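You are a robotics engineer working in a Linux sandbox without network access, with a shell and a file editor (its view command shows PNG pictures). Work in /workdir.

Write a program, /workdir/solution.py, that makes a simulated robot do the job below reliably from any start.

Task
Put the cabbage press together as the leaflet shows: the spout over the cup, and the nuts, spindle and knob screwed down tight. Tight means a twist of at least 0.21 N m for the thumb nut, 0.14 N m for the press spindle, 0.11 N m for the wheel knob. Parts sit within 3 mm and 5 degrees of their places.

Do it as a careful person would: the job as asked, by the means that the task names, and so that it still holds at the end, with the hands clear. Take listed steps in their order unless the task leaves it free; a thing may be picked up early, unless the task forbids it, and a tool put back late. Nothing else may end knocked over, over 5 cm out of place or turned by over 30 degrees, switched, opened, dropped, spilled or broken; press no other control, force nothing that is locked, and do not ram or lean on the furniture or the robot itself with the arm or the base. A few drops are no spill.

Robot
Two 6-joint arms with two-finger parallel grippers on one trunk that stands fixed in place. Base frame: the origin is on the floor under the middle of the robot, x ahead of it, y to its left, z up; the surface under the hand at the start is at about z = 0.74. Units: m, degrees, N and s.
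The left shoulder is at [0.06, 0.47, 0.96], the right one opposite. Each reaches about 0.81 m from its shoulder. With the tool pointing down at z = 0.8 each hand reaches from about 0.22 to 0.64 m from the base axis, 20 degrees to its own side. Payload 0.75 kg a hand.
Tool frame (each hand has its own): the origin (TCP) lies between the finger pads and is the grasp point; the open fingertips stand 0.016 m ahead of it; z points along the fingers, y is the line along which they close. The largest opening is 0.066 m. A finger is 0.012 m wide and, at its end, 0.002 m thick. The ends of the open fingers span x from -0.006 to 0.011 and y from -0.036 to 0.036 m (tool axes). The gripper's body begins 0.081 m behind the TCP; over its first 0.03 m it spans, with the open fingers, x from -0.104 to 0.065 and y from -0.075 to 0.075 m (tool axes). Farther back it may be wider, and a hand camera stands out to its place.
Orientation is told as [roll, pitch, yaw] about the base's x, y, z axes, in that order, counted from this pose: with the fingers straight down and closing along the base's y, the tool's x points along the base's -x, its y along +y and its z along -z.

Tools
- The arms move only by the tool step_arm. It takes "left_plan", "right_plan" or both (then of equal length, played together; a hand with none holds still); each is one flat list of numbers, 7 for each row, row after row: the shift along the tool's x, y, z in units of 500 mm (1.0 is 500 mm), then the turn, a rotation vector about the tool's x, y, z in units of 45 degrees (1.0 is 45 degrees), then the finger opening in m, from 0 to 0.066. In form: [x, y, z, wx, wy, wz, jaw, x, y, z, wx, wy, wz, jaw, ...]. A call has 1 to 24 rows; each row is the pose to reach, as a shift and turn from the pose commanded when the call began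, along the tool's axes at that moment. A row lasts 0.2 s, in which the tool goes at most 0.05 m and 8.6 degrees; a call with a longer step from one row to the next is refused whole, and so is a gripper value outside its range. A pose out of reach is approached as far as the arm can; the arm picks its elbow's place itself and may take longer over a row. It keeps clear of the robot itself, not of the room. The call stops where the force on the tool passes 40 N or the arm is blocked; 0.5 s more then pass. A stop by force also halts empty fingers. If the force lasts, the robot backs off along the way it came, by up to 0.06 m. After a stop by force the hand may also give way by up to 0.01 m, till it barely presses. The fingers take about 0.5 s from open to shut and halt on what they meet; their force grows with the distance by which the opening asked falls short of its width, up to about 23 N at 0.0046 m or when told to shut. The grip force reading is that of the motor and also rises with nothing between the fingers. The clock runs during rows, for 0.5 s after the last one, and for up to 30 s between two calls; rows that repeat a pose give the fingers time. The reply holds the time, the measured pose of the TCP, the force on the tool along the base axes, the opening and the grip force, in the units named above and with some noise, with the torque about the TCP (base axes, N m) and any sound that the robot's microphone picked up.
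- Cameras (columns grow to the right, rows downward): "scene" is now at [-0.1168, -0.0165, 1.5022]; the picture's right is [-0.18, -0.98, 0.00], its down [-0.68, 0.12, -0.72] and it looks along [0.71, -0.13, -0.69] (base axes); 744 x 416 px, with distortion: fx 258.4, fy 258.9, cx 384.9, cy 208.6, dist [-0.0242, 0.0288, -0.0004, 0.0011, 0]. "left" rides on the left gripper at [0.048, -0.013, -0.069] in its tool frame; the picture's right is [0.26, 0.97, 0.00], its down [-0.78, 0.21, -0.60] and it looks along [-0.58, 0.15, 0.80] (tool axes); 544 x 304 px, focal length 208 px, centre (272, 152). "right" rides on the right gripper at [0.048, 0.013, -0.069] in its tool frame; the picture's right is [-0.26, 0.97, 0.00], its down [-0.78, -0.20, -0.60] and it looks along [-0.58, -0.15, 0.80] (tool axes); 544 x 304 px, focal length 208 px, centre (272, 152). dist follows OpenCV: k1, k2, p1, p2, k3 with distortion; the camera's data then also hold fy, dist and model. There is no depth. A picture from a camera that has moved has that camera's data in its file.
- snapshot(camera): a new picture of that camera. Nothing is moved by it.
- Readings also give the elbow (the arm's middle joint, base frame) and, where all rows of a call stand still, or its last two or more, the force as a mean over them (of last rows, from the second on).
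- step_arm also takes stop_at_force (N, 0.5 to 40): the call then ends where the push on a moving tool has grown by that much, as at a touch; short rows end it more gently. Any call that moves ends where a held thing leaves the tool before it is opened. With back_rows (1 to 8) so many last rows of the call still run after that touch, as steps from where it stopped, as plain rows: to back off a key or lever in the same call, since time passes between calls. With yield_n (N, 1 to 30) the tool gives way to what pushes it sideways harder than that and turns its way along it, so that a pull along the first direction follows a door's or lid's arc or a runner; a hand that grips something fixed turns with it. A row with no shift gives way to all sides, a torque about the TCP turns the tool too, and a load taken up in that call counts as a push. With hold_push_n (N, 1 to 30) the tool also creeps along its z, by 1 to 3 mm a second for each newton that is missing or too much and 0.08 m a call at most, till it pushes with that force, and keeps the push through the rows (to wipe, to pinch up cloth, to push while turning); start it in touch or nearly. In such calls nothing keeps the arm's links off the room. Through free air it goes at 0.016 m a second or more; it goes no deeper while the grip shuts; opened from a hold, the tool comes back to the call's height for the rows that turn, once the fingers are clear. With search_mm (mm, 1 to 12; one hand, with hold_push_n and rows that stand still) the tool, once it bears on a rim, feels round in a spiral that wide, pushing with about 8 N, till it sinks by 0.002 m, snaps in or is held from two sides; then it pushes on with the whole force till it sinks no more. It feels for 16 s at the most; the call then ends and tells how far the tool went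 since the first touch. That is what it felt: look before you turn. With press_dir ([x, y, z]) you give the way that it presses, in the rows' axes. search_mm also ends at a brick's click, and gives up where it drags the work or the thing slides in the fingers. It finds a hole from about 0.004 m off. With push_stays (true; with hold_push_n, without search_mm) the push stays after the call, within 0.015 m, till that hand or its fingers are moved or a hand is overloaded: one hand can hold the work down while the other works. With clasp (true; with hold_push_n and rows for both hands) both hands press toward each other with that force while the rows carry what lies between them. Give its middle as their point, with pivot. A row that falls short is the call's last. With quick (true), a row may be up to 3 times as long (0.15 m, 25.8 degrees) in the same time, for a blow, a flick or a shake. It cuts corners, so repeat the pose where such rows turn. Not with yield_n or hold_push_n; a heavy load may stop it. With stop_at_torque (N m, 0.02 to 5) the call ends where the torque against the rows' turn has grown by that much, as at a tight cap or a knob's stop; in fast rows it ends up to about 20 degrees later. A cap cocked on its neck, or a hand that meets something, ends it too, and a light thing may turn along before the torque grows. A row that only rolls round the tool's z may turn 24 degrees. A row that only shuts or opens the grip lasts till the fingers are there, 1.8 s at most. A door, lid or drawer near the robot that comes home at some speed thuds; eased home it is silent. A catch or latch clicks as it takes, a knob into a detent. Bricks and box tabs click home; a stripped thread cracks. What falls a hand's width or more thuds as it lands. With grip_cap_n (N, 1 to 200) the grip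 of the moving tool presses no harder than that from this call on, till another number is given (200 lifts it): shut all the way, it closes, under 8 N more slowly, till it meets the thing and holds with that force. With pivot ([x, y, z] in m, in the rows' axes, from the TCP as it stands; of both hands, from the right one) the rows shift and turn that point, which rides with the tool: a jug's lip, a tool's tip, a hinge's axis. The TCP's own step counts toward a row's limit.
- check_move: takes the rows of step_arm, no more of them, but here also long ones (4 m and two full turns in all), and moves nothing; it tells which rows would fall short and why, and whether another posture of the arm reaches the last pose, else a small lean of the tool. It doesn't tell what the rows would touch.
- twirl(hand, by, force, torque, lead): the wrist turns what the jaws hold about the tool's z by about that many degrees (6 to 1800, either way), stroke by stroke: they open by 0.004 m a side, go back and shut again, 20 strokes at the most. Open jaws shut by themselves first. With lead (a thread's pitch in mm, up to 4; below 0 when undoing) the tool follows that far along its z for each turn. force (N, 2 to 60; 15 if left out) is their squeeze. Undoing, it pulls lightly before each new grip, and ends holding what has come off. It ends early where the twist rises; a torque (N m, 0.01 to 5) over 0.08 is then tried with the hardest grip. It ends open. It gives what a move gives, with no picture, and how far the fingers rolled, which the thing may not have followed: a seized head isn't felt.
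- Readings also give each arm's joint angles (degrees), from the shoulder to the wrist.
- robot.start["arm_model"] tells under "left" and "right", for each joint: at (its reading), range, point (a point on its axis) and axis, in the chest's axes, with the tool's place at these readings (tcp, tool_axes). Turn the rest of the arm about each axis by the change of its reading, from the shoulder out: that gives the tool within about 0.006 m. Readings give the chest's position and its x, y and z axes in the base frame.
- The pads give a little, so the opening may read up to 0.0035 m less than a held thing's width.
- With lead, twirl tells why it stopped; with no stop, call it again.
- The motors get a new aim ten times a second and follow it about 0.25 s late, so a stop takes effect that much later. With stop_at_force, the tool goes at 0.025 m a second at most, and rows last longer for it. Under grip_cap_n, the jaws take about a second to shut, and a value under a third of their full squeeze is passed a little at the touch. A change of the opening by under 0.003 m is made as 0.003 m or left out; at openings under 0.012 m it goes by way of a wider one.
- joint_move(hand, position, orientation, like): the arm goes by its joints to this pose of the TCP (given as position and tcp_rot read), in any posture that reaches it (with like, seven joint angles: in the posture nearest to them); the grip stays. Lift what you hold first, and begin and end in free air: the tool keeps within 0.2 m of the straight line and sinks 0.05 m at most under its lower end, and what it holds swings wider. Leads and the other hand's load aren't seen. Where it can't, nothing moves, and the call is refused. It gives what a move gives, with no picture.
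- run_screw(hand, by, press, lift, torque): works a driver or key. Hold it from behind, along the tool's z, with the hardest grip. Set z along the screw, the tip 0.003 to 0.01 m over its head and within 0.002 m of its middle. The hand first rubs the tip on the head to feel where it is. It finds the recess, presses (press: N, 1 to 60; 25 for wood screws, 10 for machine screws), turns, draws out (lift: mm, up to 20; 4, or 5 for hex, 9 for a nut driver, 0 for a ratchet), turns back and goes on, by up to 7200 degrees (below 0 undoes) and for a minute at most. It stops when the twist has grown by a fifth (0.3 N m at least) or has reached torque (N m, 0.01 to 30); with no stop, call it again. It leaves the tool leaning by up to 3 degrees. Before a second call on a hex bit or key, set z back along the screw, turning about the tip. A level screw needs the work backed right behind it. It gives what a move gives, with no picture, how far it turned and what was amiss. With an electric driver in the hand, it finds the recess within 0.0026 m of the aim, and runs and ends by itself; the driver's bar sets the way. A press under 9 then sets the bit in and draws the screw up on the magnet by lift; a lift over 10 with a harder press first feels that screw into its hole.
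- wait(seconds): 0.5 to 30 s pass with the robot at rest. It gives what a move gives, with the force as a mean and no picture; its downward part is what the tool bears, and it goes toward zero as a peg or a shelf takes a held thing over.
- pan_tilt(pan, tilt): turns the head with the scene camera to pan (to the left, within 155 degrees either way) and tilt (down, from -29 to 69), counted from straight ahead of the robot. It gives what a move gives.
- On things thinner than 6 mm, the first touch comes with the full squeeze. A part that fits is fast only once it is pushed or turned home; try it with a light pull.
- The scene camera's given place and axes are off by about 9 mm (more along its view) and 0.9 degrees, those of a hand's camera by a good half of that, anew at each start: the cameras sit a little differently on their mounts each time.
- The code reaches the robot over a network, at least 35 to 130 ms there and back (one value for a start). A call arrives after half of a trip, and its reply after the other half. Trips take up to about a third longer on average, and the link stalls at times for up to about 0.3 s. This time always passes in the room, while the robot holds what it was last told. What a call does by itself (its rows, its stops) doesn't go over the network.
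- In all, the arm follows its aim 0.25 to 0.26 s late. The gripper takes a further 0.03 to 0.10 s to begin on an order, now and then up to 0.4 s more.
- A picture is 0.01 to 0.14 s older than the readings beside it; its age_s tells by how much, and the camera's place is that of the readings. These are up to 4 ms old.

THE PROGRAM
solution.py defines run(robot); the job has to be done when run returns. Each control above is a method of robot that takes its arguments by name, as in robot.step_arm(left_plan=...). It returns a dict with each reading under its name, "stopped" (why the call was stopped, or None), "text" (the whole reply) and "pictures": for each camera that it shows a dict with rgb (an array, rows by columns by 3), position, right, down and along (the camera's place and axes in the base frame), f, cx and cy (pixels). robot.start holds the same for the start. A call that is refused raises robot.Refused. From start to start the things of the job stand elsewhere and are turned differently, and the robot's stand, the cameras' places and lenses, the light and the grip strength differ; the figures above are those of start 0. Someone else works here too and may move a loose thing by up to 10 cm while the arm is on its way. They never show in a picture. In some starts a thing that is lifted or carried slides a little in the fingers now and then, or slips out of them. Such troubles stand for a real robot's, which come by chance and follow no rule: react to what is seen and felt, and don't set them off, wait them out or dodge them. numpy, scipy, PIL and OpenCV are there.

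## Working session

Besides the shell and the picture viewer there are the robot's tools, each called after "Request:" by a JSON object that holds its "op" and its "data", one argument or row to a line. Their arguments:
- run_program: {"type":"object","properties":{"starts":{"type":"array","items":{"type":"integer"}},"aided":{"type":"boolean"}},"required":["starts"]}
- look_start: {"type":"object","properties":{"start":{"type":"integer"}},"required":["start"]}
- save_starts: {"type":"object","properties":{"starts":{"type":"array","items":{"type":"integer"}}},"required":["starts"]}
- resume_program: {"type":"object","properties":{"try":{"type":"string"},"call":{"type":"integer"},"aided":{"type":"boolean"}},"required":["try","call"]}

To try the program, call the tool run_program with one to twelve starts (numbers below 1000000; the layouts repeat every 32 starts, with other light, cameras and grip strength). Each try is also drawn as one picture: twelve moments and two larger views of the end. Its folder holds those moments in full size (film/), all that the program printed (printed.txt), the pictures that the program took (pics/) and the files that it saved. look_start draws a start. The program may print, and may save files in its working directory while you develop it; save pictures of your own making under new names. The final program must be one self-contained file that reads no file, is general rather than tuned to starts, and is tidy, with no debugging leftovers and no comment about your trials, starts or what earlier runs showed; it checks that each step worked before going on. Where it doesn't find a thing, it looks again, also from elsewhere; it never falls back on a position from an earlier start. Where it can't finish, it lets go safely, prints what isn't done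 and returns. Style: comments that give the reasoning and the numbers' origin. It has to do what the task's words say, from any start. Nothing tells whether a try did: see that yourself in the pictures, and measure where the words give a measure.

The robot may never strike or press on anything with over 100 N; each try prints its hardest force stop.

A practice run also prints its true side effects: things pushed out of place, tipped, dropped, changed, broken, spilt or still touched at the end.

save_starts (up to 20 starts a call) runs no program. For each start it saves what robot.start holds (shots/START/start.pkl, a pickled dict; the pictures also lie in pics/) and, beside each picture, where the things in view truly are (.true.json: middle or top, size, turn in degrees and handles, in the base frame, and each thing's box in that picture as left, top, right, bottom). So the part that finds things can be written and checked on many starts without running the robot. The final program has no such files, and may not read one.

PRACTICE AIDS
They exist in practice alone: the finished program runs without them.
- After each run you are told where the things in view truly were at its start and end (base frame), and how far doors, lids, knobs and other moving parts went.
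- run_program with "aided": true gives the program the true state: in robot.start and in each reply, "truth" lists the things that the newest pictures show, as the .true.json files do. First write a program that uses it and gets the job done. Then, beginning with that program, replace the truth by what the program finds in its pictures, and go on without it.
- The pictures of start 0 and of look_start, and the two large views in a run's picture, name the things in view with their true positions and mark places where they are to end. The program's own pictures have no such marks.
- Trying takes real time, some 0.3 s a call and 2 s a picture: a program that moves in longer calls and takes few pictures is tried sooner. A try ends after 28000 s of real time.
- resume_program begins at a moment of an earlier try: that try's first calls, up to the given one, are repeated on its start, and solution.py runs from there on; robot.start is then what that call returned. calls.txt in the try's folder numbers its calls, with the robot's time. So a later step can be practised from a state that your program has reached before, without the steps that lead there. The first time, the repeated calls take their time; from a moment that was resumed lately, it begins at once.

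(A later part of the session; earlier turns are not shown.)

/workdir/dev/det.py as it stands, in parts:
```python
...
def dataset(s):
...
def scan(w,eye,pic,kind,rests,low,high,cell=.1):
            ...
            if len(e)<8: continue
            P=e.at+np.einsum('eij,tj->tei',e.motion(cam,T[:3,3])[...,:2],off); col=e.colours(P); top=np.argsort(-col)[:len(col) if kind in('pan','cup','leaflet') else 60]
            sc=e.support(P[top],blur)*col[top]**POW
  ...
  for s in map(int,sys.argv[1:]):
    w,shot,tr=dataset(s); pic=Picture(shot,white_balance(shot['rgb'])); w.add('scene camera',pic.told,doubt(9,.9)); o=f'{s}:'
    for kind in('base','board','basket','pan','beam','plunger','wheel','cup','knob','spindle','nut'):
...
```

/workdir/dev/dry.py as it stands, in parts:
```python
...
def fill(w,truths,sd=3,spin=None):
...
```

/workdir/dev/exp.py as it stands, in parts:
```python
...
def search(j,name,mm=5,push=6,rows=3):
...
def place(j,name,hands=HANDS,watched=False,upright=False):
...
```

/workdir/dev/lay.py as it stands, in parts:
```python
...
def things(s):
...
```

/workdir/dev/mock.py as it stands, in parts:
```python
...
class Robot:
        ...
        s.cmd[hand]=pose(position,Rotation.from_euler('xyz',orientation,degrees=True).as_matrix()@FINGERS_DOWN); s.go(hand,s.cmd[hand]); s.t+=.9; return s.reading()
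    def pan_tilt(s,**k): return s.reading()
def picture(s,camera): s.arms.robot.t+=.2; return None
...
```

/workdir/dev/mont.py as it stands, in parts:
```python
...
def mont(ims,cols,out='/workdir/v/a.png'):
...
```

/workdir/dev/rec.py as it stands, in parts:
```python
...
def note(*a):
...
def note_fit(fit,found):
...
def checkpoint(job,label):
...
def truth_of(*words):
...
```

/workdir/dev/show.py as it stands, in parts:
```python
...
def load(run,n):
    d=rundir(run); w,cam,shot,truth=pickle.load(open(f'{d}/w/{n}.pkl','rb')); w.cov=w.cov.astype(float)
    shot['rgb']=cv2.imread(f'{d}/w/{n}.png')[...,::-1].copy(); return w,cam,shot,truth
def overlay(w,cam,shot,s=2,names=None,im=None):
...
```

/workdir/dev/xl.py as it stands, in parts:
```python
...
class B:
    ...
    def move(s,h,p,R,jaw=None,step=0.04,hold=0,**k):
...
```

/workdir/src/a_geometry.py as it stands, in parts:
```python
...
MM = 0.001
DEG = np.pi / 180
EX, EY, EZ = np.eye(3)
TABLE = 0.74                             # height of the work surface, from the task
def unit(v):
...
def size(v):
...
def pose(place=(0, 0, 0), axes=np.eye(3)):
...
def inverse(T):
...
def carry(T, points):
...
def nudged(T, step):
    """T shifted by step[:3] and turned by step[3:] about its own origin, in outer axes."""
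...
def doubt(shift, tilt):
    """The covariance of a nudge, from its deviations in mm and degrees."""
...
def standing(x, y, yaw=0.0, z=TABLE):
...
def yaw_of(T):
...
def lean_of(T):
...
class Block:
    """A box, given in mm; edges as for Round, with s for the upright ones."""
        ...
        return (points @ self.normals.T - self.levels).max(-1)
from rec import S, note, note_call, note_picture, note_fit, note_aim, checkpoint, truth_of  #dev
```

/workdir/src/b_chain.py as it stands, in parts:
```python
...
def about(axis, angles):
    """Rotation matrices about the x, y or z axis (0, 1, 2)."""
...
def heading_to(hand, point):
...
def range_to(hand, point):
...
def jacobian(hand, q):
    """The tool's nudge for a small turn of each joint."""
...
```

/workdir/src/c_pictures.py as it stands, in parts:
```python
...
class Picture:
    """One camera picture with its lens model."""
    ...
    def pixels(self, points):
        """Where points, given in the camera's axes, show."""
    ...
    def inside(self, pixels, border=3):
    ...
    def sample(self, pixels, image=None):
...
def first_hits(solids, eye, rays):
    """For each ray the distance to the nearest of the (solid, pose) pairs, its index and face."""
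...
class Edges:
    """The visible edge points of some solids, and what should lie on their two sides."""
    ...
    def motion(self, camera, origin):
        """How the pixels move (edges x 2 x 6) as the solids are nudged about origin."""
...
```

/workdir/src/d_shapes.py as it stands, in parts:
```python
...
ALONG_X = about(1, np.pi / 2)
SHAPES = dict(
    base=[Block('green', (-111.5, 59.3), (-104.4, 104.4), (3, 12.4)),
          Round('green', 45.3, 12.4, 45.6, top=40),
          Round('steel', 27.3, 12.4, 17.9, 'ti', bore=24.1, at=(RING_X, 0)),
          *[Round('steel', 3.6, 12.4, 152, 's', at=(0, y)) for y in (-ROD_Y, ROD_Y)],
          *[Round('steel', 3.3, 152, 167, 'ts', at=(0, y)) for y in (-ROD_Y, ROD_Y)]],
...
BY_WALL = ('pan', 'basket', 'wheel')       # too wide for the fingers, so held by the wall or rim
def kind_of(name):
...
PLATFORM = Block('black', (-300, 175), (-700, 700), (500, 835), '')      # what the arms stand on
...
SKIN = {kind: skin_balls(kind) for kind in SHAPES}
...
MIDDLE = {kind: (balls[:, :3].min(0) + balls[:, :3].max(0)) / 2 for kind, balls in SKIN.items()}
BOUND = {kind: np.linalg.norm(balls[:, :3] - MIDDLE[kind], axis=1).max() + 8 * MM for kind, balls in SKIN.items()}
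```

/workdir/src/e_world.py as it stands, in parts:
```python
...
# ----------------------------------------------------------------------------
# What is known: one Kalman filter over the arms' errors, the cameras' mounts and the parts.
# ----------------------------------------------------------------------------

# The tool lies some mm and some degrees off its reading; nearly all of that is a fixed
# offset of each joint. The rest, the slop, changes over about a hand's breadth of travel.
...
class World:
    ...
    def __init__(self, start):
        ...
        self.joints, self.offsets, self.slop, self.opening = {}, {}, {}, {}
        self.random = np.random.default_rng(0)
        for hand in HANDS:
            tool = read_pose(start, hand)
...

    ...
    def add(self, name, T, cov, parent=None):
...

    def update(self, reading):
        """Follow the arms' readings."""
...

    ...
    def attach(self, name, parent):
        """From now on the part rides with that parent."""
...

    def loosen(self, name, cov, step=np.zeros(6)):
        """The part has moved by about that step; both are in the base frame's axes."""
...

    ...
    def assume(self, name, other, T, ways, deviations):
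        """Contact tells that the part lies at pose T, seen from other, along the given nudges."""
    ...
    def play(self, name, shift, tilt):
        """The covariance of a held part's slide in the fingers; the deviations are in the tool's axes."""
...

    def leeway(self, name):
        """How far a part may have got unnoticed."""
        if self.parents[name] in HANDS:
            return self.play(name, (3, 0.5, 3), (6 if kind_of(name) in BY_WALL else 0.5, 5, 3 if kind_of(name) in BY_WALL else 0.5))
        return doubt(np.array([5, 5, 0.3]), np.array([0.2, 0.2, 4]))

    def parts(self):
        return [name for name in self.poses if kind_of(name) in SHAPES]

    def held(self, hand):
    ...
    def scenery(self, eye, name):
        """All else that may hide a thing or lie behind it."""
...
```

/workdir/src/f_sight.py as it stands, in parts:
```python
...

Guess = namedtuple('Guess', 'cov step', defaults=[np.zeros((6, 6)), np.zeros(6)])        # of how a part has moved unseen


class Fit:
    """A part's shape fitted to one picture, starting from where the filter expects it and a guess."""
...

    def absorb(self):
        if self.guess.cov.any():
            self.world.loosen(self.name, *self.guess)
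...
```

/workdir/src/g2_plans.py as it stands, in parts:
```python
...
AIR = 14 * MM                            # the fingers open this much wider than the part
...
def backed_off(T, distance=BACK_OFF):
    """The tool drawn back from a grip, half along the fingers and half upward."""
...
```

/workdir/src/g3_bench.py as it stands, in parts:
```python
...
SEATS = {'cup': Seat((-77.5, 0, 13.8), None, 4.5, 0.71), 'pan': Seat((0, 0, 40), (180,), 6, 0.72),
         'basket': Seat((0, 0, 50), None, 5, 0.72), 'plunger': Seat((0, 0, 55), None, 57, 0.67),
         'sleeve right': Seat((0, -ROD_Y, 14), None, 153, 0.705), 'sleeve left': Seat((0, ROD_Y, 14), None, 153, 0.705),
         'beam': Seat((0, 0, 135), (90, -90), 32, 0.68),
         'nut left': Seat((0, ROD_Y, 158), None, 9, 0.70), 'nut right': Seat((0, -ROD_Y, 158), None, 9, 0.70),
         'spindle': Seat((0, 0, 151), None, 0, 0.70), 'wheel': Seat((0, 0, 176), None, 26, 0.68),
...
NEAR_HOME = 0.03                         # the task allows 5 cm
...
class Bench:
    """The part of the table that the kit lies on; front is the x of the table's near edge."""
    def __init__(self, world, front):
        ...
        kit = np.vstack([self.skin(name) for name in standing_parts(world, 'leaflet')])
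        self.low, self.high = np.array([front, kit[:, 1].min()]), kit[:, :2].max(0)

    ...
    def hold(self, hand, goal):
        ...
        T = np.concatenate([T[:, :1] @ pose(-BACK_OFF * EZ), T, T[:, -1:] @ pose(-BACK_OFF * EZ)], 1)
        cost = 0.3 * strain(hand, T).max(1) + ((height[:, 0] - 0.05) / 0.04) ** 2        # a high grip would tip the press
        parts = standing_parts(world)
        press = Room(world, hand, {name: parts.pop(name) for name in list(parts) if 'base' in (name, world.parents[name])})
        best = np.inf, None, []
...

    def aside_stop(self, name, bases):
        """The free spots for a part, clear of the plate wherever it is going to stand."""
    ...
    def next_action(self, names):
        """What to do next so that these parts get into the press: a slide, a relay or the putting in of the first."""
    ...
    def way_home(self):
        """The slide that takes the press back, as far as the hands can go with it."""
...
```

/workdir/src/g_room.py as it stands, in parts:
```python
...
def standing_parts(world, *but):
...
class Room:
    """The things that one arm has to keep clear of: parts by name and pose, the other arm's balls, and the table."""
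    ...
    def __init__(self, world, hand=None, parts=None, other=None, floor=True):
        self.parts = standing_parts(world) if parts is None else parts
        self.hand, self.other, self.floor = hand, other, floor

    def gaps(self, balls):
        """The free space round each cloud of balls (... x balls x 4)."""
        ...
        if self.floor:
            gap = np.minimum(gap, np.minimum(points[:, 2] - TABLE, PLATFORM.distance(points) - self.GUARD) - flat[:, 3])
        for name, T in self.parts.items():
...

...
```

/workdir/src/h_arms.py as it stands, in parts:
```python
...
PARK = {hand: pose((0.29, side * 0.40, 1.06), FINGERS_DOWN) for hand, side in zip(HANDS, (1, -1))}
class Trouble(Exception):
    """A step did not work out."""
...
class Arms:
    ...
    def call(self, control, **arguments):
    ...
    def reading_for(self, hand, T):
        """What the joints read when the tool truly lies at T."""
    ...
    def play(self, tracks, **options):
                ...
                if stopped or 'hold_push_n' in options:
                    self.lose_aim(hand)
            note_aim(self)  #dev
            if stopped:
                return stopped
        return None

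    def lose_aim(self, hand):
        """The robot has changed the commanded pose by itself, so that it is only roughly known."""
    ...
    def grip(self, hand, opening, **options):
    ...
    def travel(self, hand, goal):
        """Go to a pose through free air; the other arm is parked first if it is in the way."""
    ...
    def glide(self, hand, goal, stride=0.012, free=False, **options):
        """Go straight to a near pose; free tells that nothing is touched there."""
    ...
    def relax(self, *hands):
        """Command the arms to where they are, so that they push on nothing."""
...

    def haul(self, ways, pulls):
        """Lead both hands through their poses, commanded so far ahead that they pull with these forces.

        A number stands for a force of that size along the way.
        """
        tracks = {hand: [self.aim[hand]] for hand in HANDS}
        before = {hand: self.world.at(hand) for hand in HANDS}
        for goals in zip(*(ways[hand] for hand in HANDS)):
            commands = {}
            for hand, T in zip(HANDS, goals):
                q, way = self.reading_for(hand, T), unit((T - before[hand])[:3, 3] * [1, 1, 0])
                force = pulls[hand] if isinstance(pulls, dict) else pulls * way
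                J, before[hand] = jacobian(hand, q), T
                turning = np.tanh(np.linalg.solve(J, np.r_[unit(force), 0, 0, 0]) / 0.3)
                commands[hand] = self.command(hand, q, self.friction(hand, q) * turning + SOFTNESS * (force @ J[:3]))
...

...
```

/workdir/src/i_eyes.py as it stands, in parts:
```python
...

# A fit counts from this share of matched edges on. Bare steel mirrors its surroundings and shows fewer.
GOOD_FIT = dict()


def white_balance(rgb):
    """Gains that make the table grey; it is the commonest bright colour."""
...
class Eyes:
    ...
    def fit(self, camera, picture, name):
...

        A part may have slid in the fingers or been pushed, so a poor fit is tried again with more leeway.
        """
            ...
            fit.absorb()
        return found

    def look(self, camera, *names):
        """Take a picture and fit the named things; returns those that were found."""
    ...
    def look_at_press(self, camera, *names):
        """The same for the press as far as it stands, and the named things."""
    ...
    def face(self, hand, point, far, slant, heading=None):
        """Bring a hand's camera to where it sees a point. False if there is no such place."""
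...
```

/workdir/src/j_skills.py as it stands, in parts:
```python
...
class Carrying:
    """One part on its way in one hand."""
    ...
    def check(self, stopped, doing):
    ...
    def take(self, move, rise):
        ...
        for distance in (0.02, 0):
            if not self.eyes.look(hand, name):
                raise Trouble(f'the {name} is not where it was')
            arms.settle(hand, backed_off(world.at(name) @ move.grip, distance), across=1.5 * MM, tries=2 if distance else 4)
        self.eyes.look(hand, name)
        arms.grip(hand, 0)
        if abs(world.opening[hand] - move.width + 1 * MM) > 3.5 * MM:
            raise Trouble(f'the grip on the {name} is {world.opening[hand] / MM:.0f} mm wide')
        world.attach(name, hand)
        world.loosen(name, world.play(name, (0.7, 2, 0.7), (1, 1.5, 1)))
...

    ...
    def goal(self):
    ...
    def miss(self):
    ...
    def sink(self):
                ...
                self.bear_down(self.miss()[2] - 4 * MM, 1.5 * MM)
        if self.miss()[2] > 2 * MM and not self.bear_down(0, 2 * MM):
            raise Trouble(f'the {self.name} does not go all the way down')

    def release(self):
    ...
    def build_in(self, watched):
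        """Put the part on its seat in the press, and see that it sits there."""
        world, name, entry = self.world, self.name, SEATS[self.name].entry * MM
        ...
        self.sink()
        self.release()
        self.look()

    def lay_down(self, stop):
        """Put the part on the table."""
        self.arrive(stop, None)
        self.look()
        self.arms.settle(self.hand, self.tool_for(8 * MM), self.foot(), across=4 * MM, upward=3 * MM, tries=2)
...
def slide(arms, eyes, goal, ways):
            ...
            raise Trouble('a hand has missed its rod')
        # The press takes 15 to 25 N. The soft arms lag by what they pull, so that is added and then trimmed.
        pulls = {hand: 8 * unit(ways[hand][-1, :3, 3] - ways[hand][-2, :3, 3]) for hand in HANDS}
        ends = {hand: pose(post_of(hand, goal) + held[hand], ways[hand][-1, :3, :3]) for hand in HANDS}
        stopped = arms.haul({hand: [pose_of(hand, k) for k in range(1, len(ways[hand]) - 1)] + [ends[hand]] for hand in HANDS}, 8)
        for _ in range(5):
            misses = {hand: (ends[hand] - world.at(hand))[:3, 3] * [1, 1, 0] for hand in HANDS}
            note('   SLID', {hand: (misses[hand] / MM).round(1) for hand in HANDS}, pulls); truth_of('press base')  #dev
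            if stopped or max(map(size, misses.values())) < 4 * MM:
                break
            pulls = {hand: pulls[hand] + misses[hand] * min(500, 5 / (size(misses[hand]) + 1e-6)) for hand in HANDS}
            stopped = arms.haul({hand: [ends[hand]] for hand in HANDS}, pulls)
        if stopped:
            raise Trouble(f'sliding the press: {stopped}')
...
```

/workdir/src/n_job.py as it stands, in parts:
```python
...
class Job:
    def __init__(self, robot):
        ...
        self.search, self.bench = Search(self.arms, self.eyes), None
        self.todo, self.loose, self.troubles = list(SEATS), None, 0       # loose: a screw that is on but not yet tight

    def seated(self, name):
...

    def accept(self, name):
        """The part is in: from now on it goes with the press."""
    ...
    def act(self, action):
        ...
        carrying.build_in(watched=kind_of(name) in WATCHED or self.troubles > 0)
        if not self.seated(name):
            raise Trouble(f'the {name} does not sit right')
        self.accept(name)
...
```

```bash
cd /workdir; cat > src/m_search.py <<'E'
from k_screws import *

# ----------------------------------------------------------------------------
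# Finding things. The scene camera sees the whole kit but only at 4 mm a pixel, so it gives leads;
# a part counts as found once a hand's camera has seen it from near.
# ----------------------------------------------------------------------------

Lead = namedtuple('Lead', 'score name pose')
ON_BOARD = {'sleeve left': (-60, 0, 11.3), 'sleeve right': (-5, 0, 11.3), 'spindle': (55, 0, 1)}     # pegs and socket, in mm
DETAIL = dict(board=1, pan=3, wheel=2)   # from this solid on, a shape tells its yaw: socket, spout, spokes
# Large things first: what they cover is then ruled out for the small ones.
SEARCH_ORDER = ('board', 'basket', 'pan', 'beam', 'plunger', 'wheel', 'sleeve left', 'sleeve right',
                'cup', 'knob', 'spindle', 'nut left', 'nut right')
CELL = 0.1                               # within a square this wide a part looks the same but for a shift


def rests(kind):
    """The poses at the origin in which a part may lie, as far as they look different."""
    yaws = dict(base=range(-30, 31, 10), leaflet=range(-12, 13, 4), beam=range(0, 180, 10), board=range(0, 360, 10),
                spindle=range(0, 360, 20), sleeve=range(0, 180, 10)).get(kind, [0])
    rest = dict(spindle=pose((-0.047, 0, TABLE + 0.01), about(1, 85 * DEG)),
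                sleeve=pose((-0.06, 0, TABLE + 0.01), ALONG_X)).get(kind, standing(0, 0))
    return [pose(axes=about(2, yaw * DEG)) @ rest for yaw in yaws]


def middle_of(name, T):
    return carry(T, MIDDLE[kind_of(name)])


def squares(low, high):
    return [(x, y, 0) for x in np.arange(low[0], high[0], CELL) + CELL / 2 for y in np.arange(low[1], high[1], CELL) + CELL / 2]


class Search:
    def __init__(self, arms, eyes):
        self.arms, self.eyes, self.world = arms, eyes, arms.world
        self.area = (0.25, -0.3), (0.75, 0.4)            # at first, all that both arms might reach

    def scan(self, camera, picture, name, spots, width=CELL, poses=None):
        """Where the picture looks most like a part, within squares round some spots: leads, the best first."""
        world, kind, eye = self.world, kind_of(name), self.world.at(camera + ' camera')
        poses, leads = rests(kind) if poses is None else poses, []
        fingers = world.solids(camera) if camera in HANDS else ()
        for spot in spots:
            # Edges are blurred by as much as the steps between the trial poses move them.
            pixel = size(eye[:3, 3] - spot - TABLE * EZ) / picture.focal[0]
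            blur = 2 ** int(np.clip(np.rint(np.log2((7 if BOUND[kind] > 0.08 and len(poses) > 1 else 3.5) * MM / pixel)), 0, 2))
            steps = np.arange(-width / 2, width / 2, pixel * (0.8 * blur + 0.4))
            shifts = np.stack(np.meshgrid(steps, steps, 0), -1).reshape(-1, 3)
            for T in (shifted(T, spot) for T in poses):
                edges = Edges(picture, eye, world.solids(name, T), fingers, 3 * blur)
                if len(edges) >= 8:
                    at = edges.at + np.einsum('eij,tj->tei', edges.motion(eye, T[:3, 3])[..., :3], shifts)
                    colours = edges.colours(at) ** 0.7
                    likely = np.argsort(-colours)[:len(shifts) if len(poses) == 1 else 80]
                    scores = colours[likely] * edges.support(at[likely], blur) * min(1, len(edges) / 15)
                    leads += [Lead(scores[k], name, shifted(T, shifts[likely[k]])) for k in np.argsort(-scores)[:10]]
        distinct = []
        for lead in sorted(leads, key=lambda lead: -lead.score):
            if len(distinct) < 8 and all(np.abs(lead.pose - other.pose)[:3].max(0) @ (0, 0, 0.02, 1) > 0.02
                                         or lead.pose[:3, 0] @ other.pose[:3, 0] < 0 for other in distinct):
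                distinct.append(lead)
        return [lead for lead in distinct if lead.score > 0.1 and self.vacant(lead)]

    def vacant(self, lead):
        """Whether the lead is still wanted, and no other thing is known to fill its place."""
        room = Room(self.world, None, standing_parts(self.world, lead.name), floor=False)
        return lead.name in self.world.lost and room.gaps(np.r_[middle_of(lead.name, lead.pose), 0][None]) > -1 * MM

    def shown(self, camera, picture, name, T):
        """The share of a part at that pose that is in the picture and not hidden by other things."""
        eye, skin = self.world.at(camera + ' camera'), SKIN[kind_of(name)]
        points = carry(T, skin[::1 + len(skin) // 60, :3])
        depth = first_hits(self.world.scenery(camera + ' camera', name), eye[:3, 3], unit(points - eye[:3, 3]))[0]
        free = depth > np.linalg.norm(points - eye[:3, 3], axis=1) - 0.012
        return np.mean(free & picture.inside(picture.pixels(carry(inverse(eye), points))))

    def spun(self, camera, picture, name, T):
        """A round part's pose with the yaw at which its spout or spokes show best."""
        def support(T):
            solids, first = self.world.solids(name, T), DETAIL[name]
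            edges = Edges(picture, self.world.at(camera + ' camera'), solids[first:], solids[:first], 2)
            return edges.support(edges.at, 1) * len(edges) / (len(edges) + 8) if len(edges) else 0
        return max((T @ pose(axes=about(2, yaw * DEG)) for yaw in np.arange(0, 360 if name == 'pan' else 120, 2)), key=support)

    def prove(self, camera, picture, name, poses):
        """Fit a part from each of these poses; if the best fit is good, the part is found there."""
        world, kind, trials = self.world, kind_of(name), []

        def fit_from(T):
            askew = name == 'spindle' and lean_of(T) > 20 * DEG          # it may rock, or lie on another part
            world.add(name, T, doubt(np.array([4, 4, 3 if askew else 0.3]), np.array([7, 7, 7] if askew else [0.2, 0.2, 4])))
            return Fit(world, camera + ' camera', picture, name).run()

        for T in poses:
            fit = fit_from(T)
            if fit.count and kind in ('pan', 'wheel'):
                fit = fit_from(self.spun(camera, picture, name, fit.result()))
            if fit.count:
                trials.append((min(fit.quality, 0.1 + fit.detail(DETAIL.get(kind, 0))), fit))
                note(f'        prove {name}: q={fit.quality:.2f} d={trials[-1][0]:.2f} c={fit.colours():.2f} n={fit.count}', fit.result()[:3, 3], round(yaw_of(fit.result()) / DEG))  #dev
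        worth, fit = max(trials, key=lambda trial: trial[0], default=(0, None))
        if worth < 0.5 or fit.colours() < 0.15:
            return False
        fit_from(fit.expected)
        fit.absorb()
        world.lost.discard(name)
        return True

    def leads(self, camera, picture, name):
        """The best leads to a part in one picture; a part that belongs on the board is looked for there first."""
        world, eye = self.world, inverse(self.world.at(camera + ' camera'))
        spots = [spot for spot in squares(*self.area) if picture.inside(picture.pixels(carry(eye, spot + TABLE * EZ)), -15)]
        leads = [] if 'sleeve' in name and 'board' in world.lost else self.scan(camera, picture, name, spots)
        if name == 'sleeve left' or name == 'sleeve right':
            leads += self.scan(camera, picture, name, spots, poses=[standing(0, 0)])
        return sorted(leads, key=lambda lead: -lead.score)[:3 if 'nut' in name else 2]

    def follow(self, camera, picture, lead):
        """Search the picture closely round a lead."""
        upright = lean_of(lead.pose) < 20 * DEG and lead.name in ON_BOARD
        spot = middle_of(lead.name, lead.pose) if lead.name in ON_BOARD else lead.pose[:3, 3]
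        near = self.scan(camera, picture, lead.name, [spot * [1, 1, 0]], 0.04, [standing(0, 0)] if upright else None)
        return self.prove(camera, picture, lead.name, [lead.pose for lead in near[:3]])

    def check_board(self, camera, picture):
        """Look for lost parts on the board's pegs and in its socket."""
        world = self.world
        for name in [name for name in SEARCH_ORDER if name in world.lost and name in ON_BOARD and 'board' not in world.lost]:
            for other in [name] if name == 'spindle' else [name, 'sleeve left', 'sleeve right']:
                lead = Lead(1, name, world.at('board') @ pose(np.multiply(ON_BOARD[other], MM)))
                if self.vacant(lead) and self.shown(camera, picture, name, lead.pose) > 0.6:
                    self.prove(camera, picture, name, [lead.pose])

    def visit(self, point, varied):
        """A near picture of a point, by the hand that gets there best: (hand, picture), or None."""
        for hand in sorted(HANDS, key=lambda hand: range_to(hand, point)):
            slant, heading = (self.world.random.uniform(10, 40), self.world.random.uniform(-np.pi, np.pi)) if varied else (15, None)
            if self.eyes.face(hand, point, 0.26, slant * DEG, heading):
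                picture = self.eyes.picture(hand)
                for name in standing_parts(self.world, 'leaflet'):
                    self.eyes.fit(hand, picture, name)
                return hand, picture
        return None

    def find(self, overview):
        """Find all lost parts: by the leads, and when those run out by looking over the table square by square."""
        world, (low, high) = self.world, self.area
        leads = [lead for name in SEARCH_ORDER if name in world.lost for lead in self.leads('scene', overview, name)[:3]]
        rounds = [np.array((x, y, TABLE)) for _ in range(2) for x in np.linspace(low[0] + 0.08, high[0] - 0.06, 3)
                  for y in np.linspace(low[1] + 0.08, high[1] - 0.08, 5)]
        looks = 0
        while world.lost:
            leads = [lead for lead in leads if self.vacant(lead)]
            note('LEADS', [(lead.name, round(lead.score, 2), *lead.pose[:2, 3].round(2).tolist()) for lead in leads], world.lost)  #dev
            if not leads and not rounds or looks > 80:
                raise Trouble('not found: the ' + ', the '.join(sorted(world.lost)))
            target, looks = leads.pop(0) if leads else None, looks + 1
            view = self.visit(middle_of(target.name, target.pose) if target else rounds.pop(0), varied=looks > 12)
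            if view is None:
                continue
            for lead in ([target] if target else []) + leads:
                if self.vacant(lead) and (lead is target or self.shown(*view, lead.name, lead.pose) > 0.9):
                    self.follow(*view, lead)
            self.check_board(*view)
            for name in SEARCH_ORDER:
                if name in world.lost and not any(lead.name == name for lead in leads):
                    leads += [lead for lead in self.leads(*view, name) if lead.score > 0.25 and not (
                        target and target.name == name and size(middle_of(name, lead.pose) - middle_of(name, target.pose)) < 0.02)]

    def overview(self):
        """The scene camera's picture, with both arms out of its way."""
        for hand in HANDS:
            self.arms.travel(hand, PARK[hand])
        return self.eyes.picture('scene')

    def spot_large(self, overview, name, low, high):
        """Find a thing that is large enough for the scene camera alone."""
        self.world.lost.add(name)
        return self.prove('scene', overview, name, [lead.pose for lead in self.scan('scene', overview, name, squares(low, high))[:3]])

    def calibrate(self, hand):
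        """Views of the base from all round tell an arm's joint offsets and its camera's mount."""
        middle, seen = self.world.at('base')[:3, 3] + 0.05 * EZ, 0
        for far, slant, aside in ((0.33, 35, 0), (0.27, 45, -45), (0.27, 45, 45), (0.22, 25, 0), (0.25, 60, 0)):
            if self.eyes.face(hand, middle, far, slant * DEG, heading_to(hand, middle) + aside * DEG):
                seen += 'base' in self.eyes.look(hand, 'base', *[hand] * (far > 0.26))
        if seen < 3:
            raise Trouble(f'the {hand} camera does not find the base')

    def front_edge(self, overview):
        """The x of the table's near edge, or of what hides it: the first line across that is an edge nearly all along."""
        base, eye = self.world.at('base')[:3, 3], inverse(self.world.at('scene camera'))
        xs, ys = np.arange(base[0] - 0.125, 0.15, -2 * MM), base[1] + np.linspace(-0.3, 0.3, 60)
        colours = overview.sample(overview.pixels(carry(eye, np.stack(np.meshgrid(xs, ys, TABLE, indexing='ij'), -1)[:, :, 0])))
        steps = np.percentile(np.linalg.norm(colours[3:] - colours[:-3], axis=-1) / (colours[:-3].mean(-1) + 0.1), 30, axis=1)
        return xs[np.argmax(np.r_[steps, np.inf] > 0.2) + 2]

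    def survey(self):
        """Find the whole kit; returns the x of the table's near edge."""
        world, arms = self.world, self.arms
        world.lost.update(SEARCH_ORDER)
        for hand in HANDS:
            arms.glide(hand, shifted(world.at(hand), max(PARK[hand][2, 3] - world.at(hand)[2, 3], 0.01) * EZ), 0.03, free=True)
        for pan, tilt in ((0, 50), (-10, 45), (10, 55)):
            arms.call('pan_tilt', pan=pan, tilt=tilt)
            overview = self.overview()
            world.add('scene camera', overview.told, doubt(9, 0.9))
            if self.spot_large(overview, 'base', *self.area):
                break
        else:
            raise Trouble('not found: the base')
        x, y = world.at('base')[:2, 3]
        if not self.spot_large(overview, 'leaflet', (x + 0.08, y - 0.2), (x + 0.3, y + 0.2)):
            world.forget('leaflet')
        for hand in HANDS:
            self.calibrate(hand)
        front = self.front_edge(overview)
        self.area = (front, y - 0.42), (world.at('leaflet')[0, 3] if 'leaflet' in world.poses else x + 0.25, y + 0.47)
        self.find(overview)
        for kind in ('nut', 'sleeve'):
            if world.at(kind + ' left')[1, 3] < world.at(kind + ' right')[1, 3]:
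                world.swap(kind + ' left', kind + ' right')
        note_survey(world, front)  #dev
        return front

    def update(self):
        """After a trouble: see where the press stands, and find what is no longer where it was."""
        world, overview = self.world, self.overview()
        x, y = world.at('base')[:2, 3]
        if not self.eyes.fit('scene', overview, 'base') and not self.spot_large(overview, 'base', (x - 0.15, y - 0.15), (x + 0.15, y + 0.15)):
            raise Trouble('not found: the base')
        for name in standing_parts(world, 'base', 'leaflet'):
            if world.parents[name] is None and self.eyes.fit('scene', overview, name) is False and self.shown('scene', overview, name, world.at(name)) > 0.8:
                world.lost.add(name)
        self.find(overview)
E
python3 - <<'E'
def sub(p,*pairs):
    p='/workdir/src/'+p; s=open(p).read()
    for a,b in pairs:
        assert a in s,(p,a); s=s.replace(a,b)
    open(p,'w').write(s)
sub('a_geometry.py',("note_aim, checkpoint","note_aim, note_survey, checkpoint"))
sub('f_sight.py',("Guess = namedtuple('Guess', 'cov step', defaults=[np.zeros((6, 6)), np.zeros(6)])        # of how a part has moved unseen\n\n\n",""),
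("    def absorb(self):\n","""    def result(self):
        return nudged(self.expected, self.step)

    def detail(self, first):
        \"\"\"The quality for the shape's solids from that one on.\"\"\"
        mine = self.shown.owners >= first
        return self.matched[mine].sum() / max(self.shown.clear[mine].sum(), 8)

    def colours(self):
        return self.shown.colours(self.shown.at)

    def absorb(self):
"""))
sub('e_world.py',("""is known

""","""is known
Guess = namedtuple('Guess', 'cov step', defaults=[np.zeros((6, 6)), np.zeros(6)])        # of how a part has moved unseen

"""),
("        self.random = np.random.default_rng(0)\n","        self.lost, self.random = set(), np.random.default_rng(0)       # lost: parts whose place is not known\n"),
("    def update(self, reading):","""    def forget(self, name):
        self.poses.pop(name, None)
        self.lost.discard(name)

    def swap(self, one, other):
        for table in (self.poses, self.parents, self.rows):
            table[one], table[other] = table[other], table[one]

    def update(self, reading):"""),
('''    def leeway(self, name):
        """How far a part may have got unnoticed."""
        if self.parents[name] in HANDS:
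            return self.play(name, (3, 0.5, 3), (6 if kind_of(name) in BY_WALL else 0.5, 5, 3 if kind_of(name) in BY_WALL else 0.5))
        return doubt(np.array([5, 5, 0.3]), np.array([0.2, 0.2, 4]))
''','''    def guesses(self, name):
        """How a part may have moved unseen: a held one slides down or swings, a standing one is pushed or rolls."""
        if self.parents[name] in HANDS:
            swing = 6 if kind_of(name) in BY_WALL else 0.5
            cov = self.play(name, (3, 0.5, 3), (swing, 6, swing / 2)) + doubt(3 * EZ, 0)
            return [Guess(cov, -drop * MM * np.eye(6)[2]) for drop in (0, 12, 24)]
        askew = lean_of(self.at(name)) > 3 * DEG
        return [Guess(doubt(np.array([5, 5, 2 if askew else 0.3]), np.array([4, 4, 6] if askew else [0.2, 0.2, 4])))]
'''),
("        return [name for name in self.poses if kind_of(name) in SHAPES]","        return [name for name in self.poses if kind_of(name) in SHAPES and not {name, self.parents[name]} & self.lost]"))
sub('g_room.py',("""        self.hand, self.other, self.floor = hand, other, floor
""","""        # While a part is lost, the arms stay higher than the tallest loose one, a sleeve on its peg.
        self.hand, self.other, self.floor = hand, other, floor and TABLE + (0.125 if world and world.lost else 0)
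"""),("points[:, 2] - TABLE, PLATFORM","points[:, 2] - self.floor, PLATFORM"))
sub('i_eyes.py',("""# A fit counts from this share of matched edges on. Bare steel mirrors its surroundings and shows fewer.
GOOD_FIT = dict()
""","""GOOD_FIT = 0.36                          # a fit counts from this share of matched edges on
"""),
(open('/workdir/src/i_eyes.py').read().split("        A part may have slid")[1].split("        return found\n")[0],""" in the fingers or been pushed, so other guesses are tried, too. They must fit clearly better.
        \"\"\"
        world = self.world
        fit = Fit(world, camera + ' camera', picture, name).run()
        if name not in HANDS and world.parents[name] != 'base' and (fit.quality < GOOD_FIT + 0.15 or world.parents[name]):
            others = [Fit(world, camera + ' camera', picture, name, guess).run() for guess in world.guesses(name)]
            wide = max(others, key=lambda other: other.quality * (other.count > 0.7 * fit.count) - 3 * size(other.guess.step))
            if wide.quality > max(1.15 * fit.quality + 0.03, GOOD_FIT) and wide.count > max(0.7 * fit.count, 30):
                note_fit(fit, False)  #dev
                fit = wide
        found = fit.quality > GOOD_FIT if fit.count else None
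        note_fit(fit, found)  #dev
        if found:
            fit.absorb()
"""))
sub('g3_bench.py',("""        self.low, self.high = np.array([front, kit[:, 1].min()]), kit[:, :2].max(0)""",
"""        rightmost = min(T[1, 3] for T in standing_parts(world, 'leaflet').values())          # there is surely table under it
        self.low, self.high = np.array([front, rightmost]), kit[:, :2].max(0)"""),
("""# a high grip would tip the press
""","""# a high grip would tip the press
        cost += 1.5 * (1 - (axes[:, 2, :, 1] @ unit(path[-1] - path[0])) ** 2)          # pulled along the pads, a rod may slip out
"""))
sub('h_arms.py',("""                    self.lose_aim(hand)
""","""                    self.lose_aim(hand)
                if stopped and 'left the tool' in stopped and self.world.held(hand):
                    self.world.drop(self.world.held(hand))
"""),
('''    def haul(self, ways, pulls):
        """Lead both hands through their poses, commanded so far ahead that they pull with these forces.

        A number stands for a force of that size along the way.
        """
        tracks = {hand: [self.aim[hand]] for hand in HANDS}
        before = {hand: self.world.at(hand) for hand in HANDS}
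''','''    def haul(self, ways, force):
        """Lead both hands through their poses, commanded so far ahead that each pulls with that force."""
        tracks = {hand: [self.aim[hand]] for hand in HANDS}
'''),
('''                q, way = self.reading_for(hand, T), unit((T - before[hand])[:3, 3] * [1, 1, 0])
                force = pulls[hand] if isinstance(pulls, dict) else pulls * way
                J, before[hand] = jacobian(hand, q), T
''','''                q = self.reading_for(hand, T)
                J = jacobian(hand, q)
'''))
sub('e_world.py',("    def loosen(self","""    def drop(self, name):
        self.attach(name, None)
        self.lost.add(name)

    def loosen(self"""))
sub('j_skills.py',("""        # The press takes 15 to 25 N. The soft arms lag by what they pull, so that is added and then trimmed.
        pulls = {hand: 8 * unit(ways[hand][-1, :3, 3] - ways[hand][-2, :3, 3]) for hand in HANDS}
""","""        # The press takes 15 to 25 N. The soft arms lag by what they pull, so that is added and then trimmed.
        pull = 11 * unit((goal - start)[:3, 3] * [1, 1, 0])
"""),
("""[ends[hand]] for hand in HANDS}, 8)
        for _ in range(5):
            misses = {hand: (ends[hand] - world.at(hand))[:3, 3] * [1, 1, 0] for hand in HANDS}
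            note('   SLID', {hand: (misses[hand] / MM).round(1) for hand in HANDS}, pulls); truth_of('press base')  #dev
            if stopped or max(map(size, misses.values())) < 4 * MM:
                break
            pulls = {hand: pulls[hand] + misses[hand] * min(500, 5 / (size(misses[hand]) + 1e-6)) for hand in HANDS}
            stopped = arms.haul({hand: [ends[hand]] for hand in HANDS}, pulls)
""","""[ends[hand]] for hand in HANDS}, pull)
        trims = np.zeros((2, 3))
        for _ in range(4):
            misses = np.array([(ends[hand] - world.at(hand))[:3, 3] * [1, 1, 0] for hand in HANDS])
            misses[:, 1] = misses[:, 1].mean()                   # the rods' distance cannot change
            note('   SLID', (misses[:, :2] / MM).round(1).tolist())  #dev
            if stopped or np.abs(misses).max() < 3.5 * MM:
                break
            trims += np.clip(1.4 * misses, -0.012, 0.012)        # the joints' friction takes part of each trim
            stopped = arms.haul({hand: [shifted(ends[hand], trim)] for hand, trim in zip(HANDS, trims)}, pull)
"""),
("""            if not self.eyes.look(hand, name):
                raise""","""            if not self.eyes.look(hand, name):
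                world.lost.add(name)
                raise"""),
("""        if abs(world.opening[hand] - move.width + 1 * MM) > 3.5 * MM:
""","""        if abs(world.opening[hand] - move.width + 1 * MM) > 3.5 * MM:
            world.lost.add(name)
"""),
("""        if self.miss()[2] > 2 * MM and not self.bear_down(0, 2 * MM):
            raise""","""        if self.miss()[2] > 2 * MM and not self.bear_down(0, 3 * MM) and self.miss()[2] > 8 * MM:
            raise"""),
("""        self.release()
        self.look()

    def lay_down""","""        self.release()
        if entry > 8 * MM:               # a long guide holds the part on its axis, however it has turned in the fingers
            world.loosen(name, doubt(np.array([3, 3, 1]), 3))
            upright = pose(self.goal()[:3, 3], about(2, yaw_of(world.at(name))))
            world.assume(name, 'base', upright, np.eye(6)[[0, 1, 3, 4]], (1 * MM, 1 * MM, 1 * DEG, 1 * DEG))

    def lay_down"""),
('''"""Put the part on its seat in the press, and see that it sits there."""''','''"""Put the part on its seat in the press."""'''))
sub('n_job.py',(open('/workdir/src/n_job.py').read().split("        if not self.seated(name):\n")[1],'''XX'''),
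("        if not self.seated(name):\nXX",'''        if not self.inspect(name, carrying.cameras):
            raise Trouble(f'the {name} does not sit right')
        self.accept(name)

    def away(self):
        return size((self.world.at('base') - self.bench.home)[:2, 3]) > NEAR_HOME + 5 * MM

    def clear_hand(self, hand):
        """Lay down what the hand holds; else open it and draw it back."""
        world, arms, name = self.world, self.arms, self.world.held(hand)
        arms.relax(hand)
        if name:
            carrying = Carrying(arms, self.eyes, name, hand)
            carrying.check(arms.glide(hand, shifted(world.at(hand), self.rise(name) * EZ)), 'lifting')
            self.eyes.look(hand, name)
            carrying.lay_down(self.bench.aside_stop(name, [world.at('base'), self.bench.home]))
        elif world.at(hand)[2, 3] < PARK[hand][2, 3] - 0.05:
            if arms.jaw[hand] == 0:
                arms.grip(hand, world.opening[hand] + AIR)
            arms.glide(hand, backed_off(world.at(hand), 0.06))

    def regroup(self):
        """After a trouble: free the hands and see how things lie."""
        for hand in sorted(HANDS, key=lambda hand: bool(self.world.held(hand))):
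            self.clear_hand(hand)
        self.search.update()
        if self.loose and not self.inspect(self.loose):
            self.world.attach(self.loose, None)
            self.todo, self.loose = [self.loose] + self.todo, None

    def step(self):
        if self.bench is None:
            self.bench = Bench(self.world, self.search.survey())
        elif self.shaken:
            self.regroup()
        elif self.loose:
            Screwing(self.arms, self.eyes, self.loose).run()
            self.loose, self.troubles = None, 0
        else:
            action = self.bench.next_action(self.todo) if self.todo else self.bench.way_home()
            if action is None:
                raise Trouble(f'no way was found to bring the {self.todo[0] if self.todo else "press"} to its place')
            self.act(action)
        self.shaken = False

    def run(self):
        while (self.todo or self.loose or self.shaken or self.away()) and self.troubles <= PATIENCE:
            checkpoint(self, f'{self.todo[:1]} {self.loose}')  #dev
            try:
                self.step()
            except (Trouble, self.robot.Refused) as trouble:
                print(f'Trouble: {trouble}.')
                note('TROUBLE', trouble); truth_of('')  #dev
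                self.troubles, self.shaken = self.troubles + 1, True
        for hand in HANDS:
            self.arms.travel(hand, PARK[hand])
        print('left:', self.todo, self.loose)  #dev
'''),
("    def accept(self, name):",'''    def inspect(self, name, cameras=()):
        """Whether the part is seen to sit right: by the cameras as they stand, else from two more sides."""
        seen = [name in self.eyes.look_at_press(camera, name) for camera in cameras]
        for hand in sorted(HANDS, key=lambda hand: range_to(hand, self.world.at(name)[:3, 3])):
            if any(seen) and self.seated(name):
                break
            if self.eyes.face(hand, middle_of(name, self.world.at(name)), 0.2, 35 * DEG):
                seen.append(name in self.eyes.look_at_press(hand, name))
        truth_of(kind_of(name))  #dev
        if not any(seen):
            self.world.drop(name)
        return any(seen) and self.seated(name)

    def accept(self, name):'''),
("""        self.todo, self.loose, self.troubles = list(SEATS), None, 0       # loose: a screw that is on but not yet tight
""","""        self.todo, self.loose = list(SEATS), None        # loose: a screw that is on but not yet tight
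        self.troubles, self.shaken = 0, False
"""))
E
cat >> dev/rec.py <<'E'
def note_survey(world,front):
    if S['stdout']: return
    pickle.dump(({n:world.at(n) for n in world.parts()},front),open('layout.pkl','wb')); note('SURVEYED t',S['t'],'front',round(front,3),'cpu',round(time.process_time()))
E
cat > dev/det2.py <<'E'
from det import dataset
from m_search import *
from rec import *
import types,lay
S['quiet']=True
for s in map(int,sys.argv[1:]):
    w,shot,tr=dataset(s); pic=Picture(shot,white_balance(shot['rgb'])); w.add('scene camera',pic.told,doubt(9,.9)); se=Search(types.SimpleNamespace(world=w),None); t0=time.process_time()
    ok=se.spot_large(pic,'base',*se.area); x,y=w.at('base')[:2,3]; b=[t for t in tr if t['name']=='press base'][0]['centre']; o=f'{s} base {ok} {(x-b[0]-.026)*1000:.0f},{(y-b[1])*1000:.0f}'
    ok=se.spot_large(pic,'leaflet',(x+.08,y-.2),(x+.3,y+.2)); o+=f' leaf {ok}'
    if 'leaflet' in w.poses: L=w.at('leaflet'); f=Fit(w,'scene camera',pic,'leaflet').run(); o+=f' {L[0,3]-x:.3f},{L[1,3]-y:.3f},{yaw_of(L)/DEG:.0f} q{f.quality:.2f}'
    print(o,f'front {se.front_edge(pic)-x:.3f} {time.process_time()-t0:.0f}s',flush=True)
E
export OMP_NUM_THREADS=1 OPENBLAS_NUM_THREADS=1; cd dev; (python3 det2.py 96 99 103 106 111 117 & python3 det2.py 1 2 4 5 8 9; wait)
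```

```text
1 base True 24,-14 leaf True 0.310,0.055,-2 q0.75 front -0.259 3s
2 base True -18,5 leaf True 0.359,0.009,-1 q0.50 front -0.256 3s
4 base True 7,-14 leaf True 0.252,-0.080,1 q0.67 front -0.264 4s
5 base True -7,8 leaf False 0.355,0.052,0 q0.44 front -0.259 4s
8 base True 1,-22 leaf False 0.364,-0.006,-8 q0.38 front -0.261 3s
9 base True 1,28 leaf True 0.189,0.017,1 q0.55 front -0.260 4sTraceback (most recent call last):
  File "/workdir/dev/det2.py", line 8, in <module>
    ok=se.spot_large(pic,'base',*se.area); x,y=w.at('base')[:2,3]; b=[t for t in tr if t['name']=='press base'][0]['centre']; o=f'{s} base {ok} {(x-b[0]-.026)*1000:.0f},{(y-b[1])*1000:.0f}'
  File "/workdir/src/m_search.py", line 179, in spot_large
    self.world.lost.add(name)
    ^^^^^^^^^^^^^^^
AttributeError: 'World' object has no attribute 'lost'
```

```bash
cd /workdir; sed -i "s/w.cov=w.cov.astype(float)$/w.cov=w.cov.astype(float); w.__dict__.setdefault('lost',set())/" dev/show.py; grep -h "^leaflet" runs/054*/log.txt | cut -c1-220; cat >> dev/det2.py <<'E'
    from show import overlay; from mont import mont,up
    w.lost.clear(); globals().setdefault('ims',[]).append(overlay(w,'scene',shot,1.5,['leaflet','base'])[60:460,330:850])
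mont(ims,3)
E
export OMP_NUM_THREADS=1 OPENBLAS_NUM_THREADS=1; cd dev; python3 det2.py 96 99 103 106 111 117 2 5 8
```

```text
leaflet [{'name': 'press leaflet', 'centre': [0.706, 0.134, 0.873], 'size': [0.42, 0.193, 0.265], 'yaw': -90.0, 'tilt': 0, 'foot_top_z': [0.74, 1.005]}]
leaflet []
leaflet []
leaflet [{'name': 'press leaflet', 'centre': [0.685, 0.131, 0.873], 'size': [0.42, 0.193, 0.265], 'yaw': -87.0, 'tilt': 0, 'foot_top_z': [0.74, 1.005]}]
leaflet []
leaflet []
96 base True -9,-3 leaf True 0.237,-0.064,-1 q0.66 front -0.256 5s
99 base True -5,5 leaf True 0.198,0.008,-3 q0.66 front -0.251 4s
103 base True -4,1 leaf True 0.251,0.020,0 q0.58 front -0.227 6s
106 base True -15,-3 leaf True 0.243,0.041,1 q0.64 front -0.252 3s
111 base True 17,23 leaf True 0.197,0.030,0 q0.64 front -0.260 4s
117 base True -13,-28 leaf True 0.095,0.065,1 q0.65 front -0.266 3s
2 base True -18,5 leaf True 0.359,0.009,-1 q0.50 front -0.256 3s
5 base True -7,8 leaf False 0.355,0.052,0 q0.44 front -0.259 4s
8 base True 1,-22 leaf False 0.364,-0.006,-8 q0.38 front -0.261 3s
```

View /workdir/v/a.png

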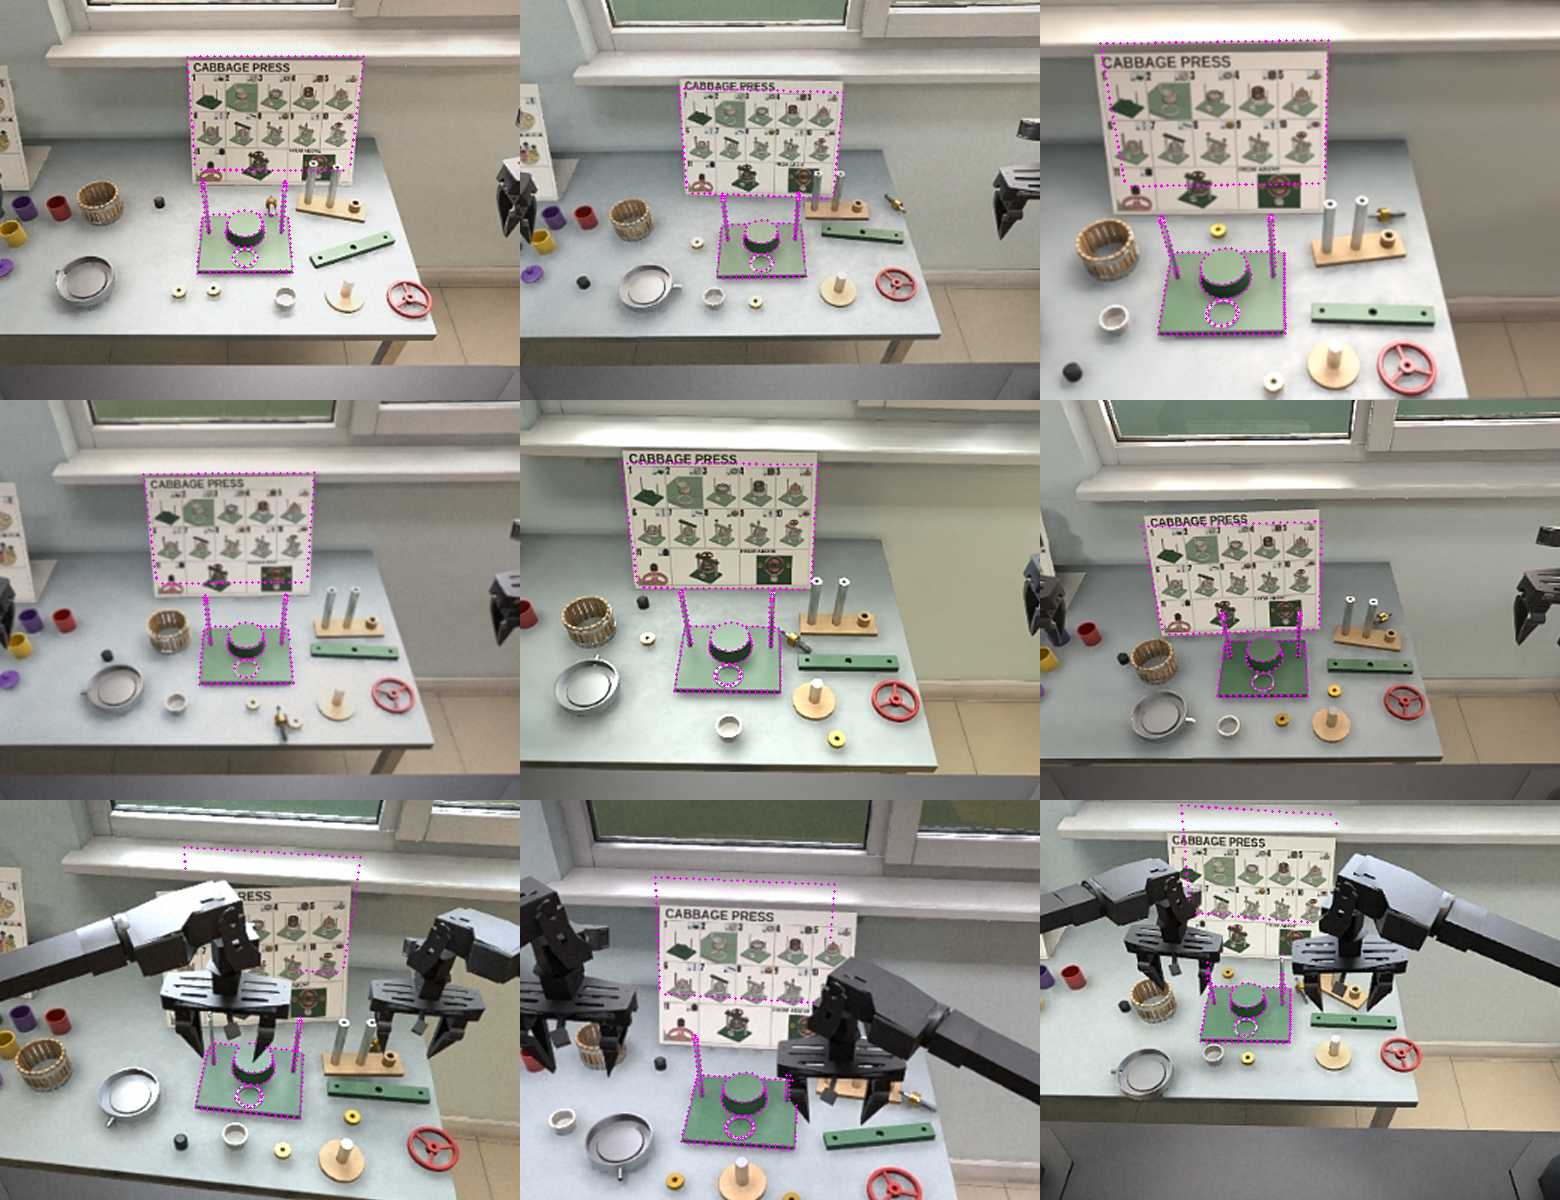

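```bash
cd /workdir/dev; export OMP_NUM_THREADS=1 OPENBLAS_NUM_THREADS=1; cat > /tmp/lf.py <<'E'
import sys; sys.path[:0]=['/workdir/dev']
from det import *
from dry import fill
D={96:(.822,-.061,-91),99:(.816,.011,-93),103:(.706,.134,-90),106:(.826,.05,-89),111:(.778,.09,-89),117:(.685,.131,-87)}
W={}
for s in D:
    w,shot,tr=dataset(s); pic=Picture(shot,white_balance(shot['rgb'])); w.add('scene camera',pic.told,doubt(12,1.2)); fill(w,tr,.5)
    for n in ['base']+w.parts():
        f=Fit(w,'scene camera',pic,n).run()
        if f.quality>.5: f.absorb()
    W[s]=w,pic
for L,t,z0 in((282,20,0),(297,20,0),(297,23,0),(297,26.8,0),(305,30,0),(312,32,0)):
    SHAPES['leaflet']=[Block('paper',(0,1),(-210,210),(z0,L),axes=about(1,t*DEG))]; o=f'{L} {t}:'
    for s,(w,pic) in W.items():
        x,y,a=D[s]; w.add('leaflet',standing(x,y,(a+90)*DEG)@pose((-.0965,0,0)),doubt(np.array([6,2,.1]),.2)); f=Fit(w,'scene camera',pic,'leaflet').run(); o+=f' {f.quality:.2f}({f.step[0]*1000:.0f})'
    print(o)
E
python3 /tmp/lf.py
```

```text
282 20: 0.48(7) 0.57(6) 0.58(6) 0.57(8) 0.58(6) 0.64(5)
297 20: 0.53(8) 0.61(6) 0.53(6) 0.58(9) 0.59(6) 0.61(5)
297 23: 0.58(7) 0.68(6) 0.63(6) 0.65(8) 0.66(7) 0.69(5)
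297 26.8: 0.63(5) 0.73(5) 0.71(6) 0.69(7) 0.72(6) 0.76(5)
305 30: 0.76(-1) 0.80(1) 0.76(-2) 0.64(-2) 0.79(3) 0.87(2)
312 32: 0.76(-0) 0.81(2) 0.51(-6) 0.75(-2) 0.74(-4) 0.62(2)
```

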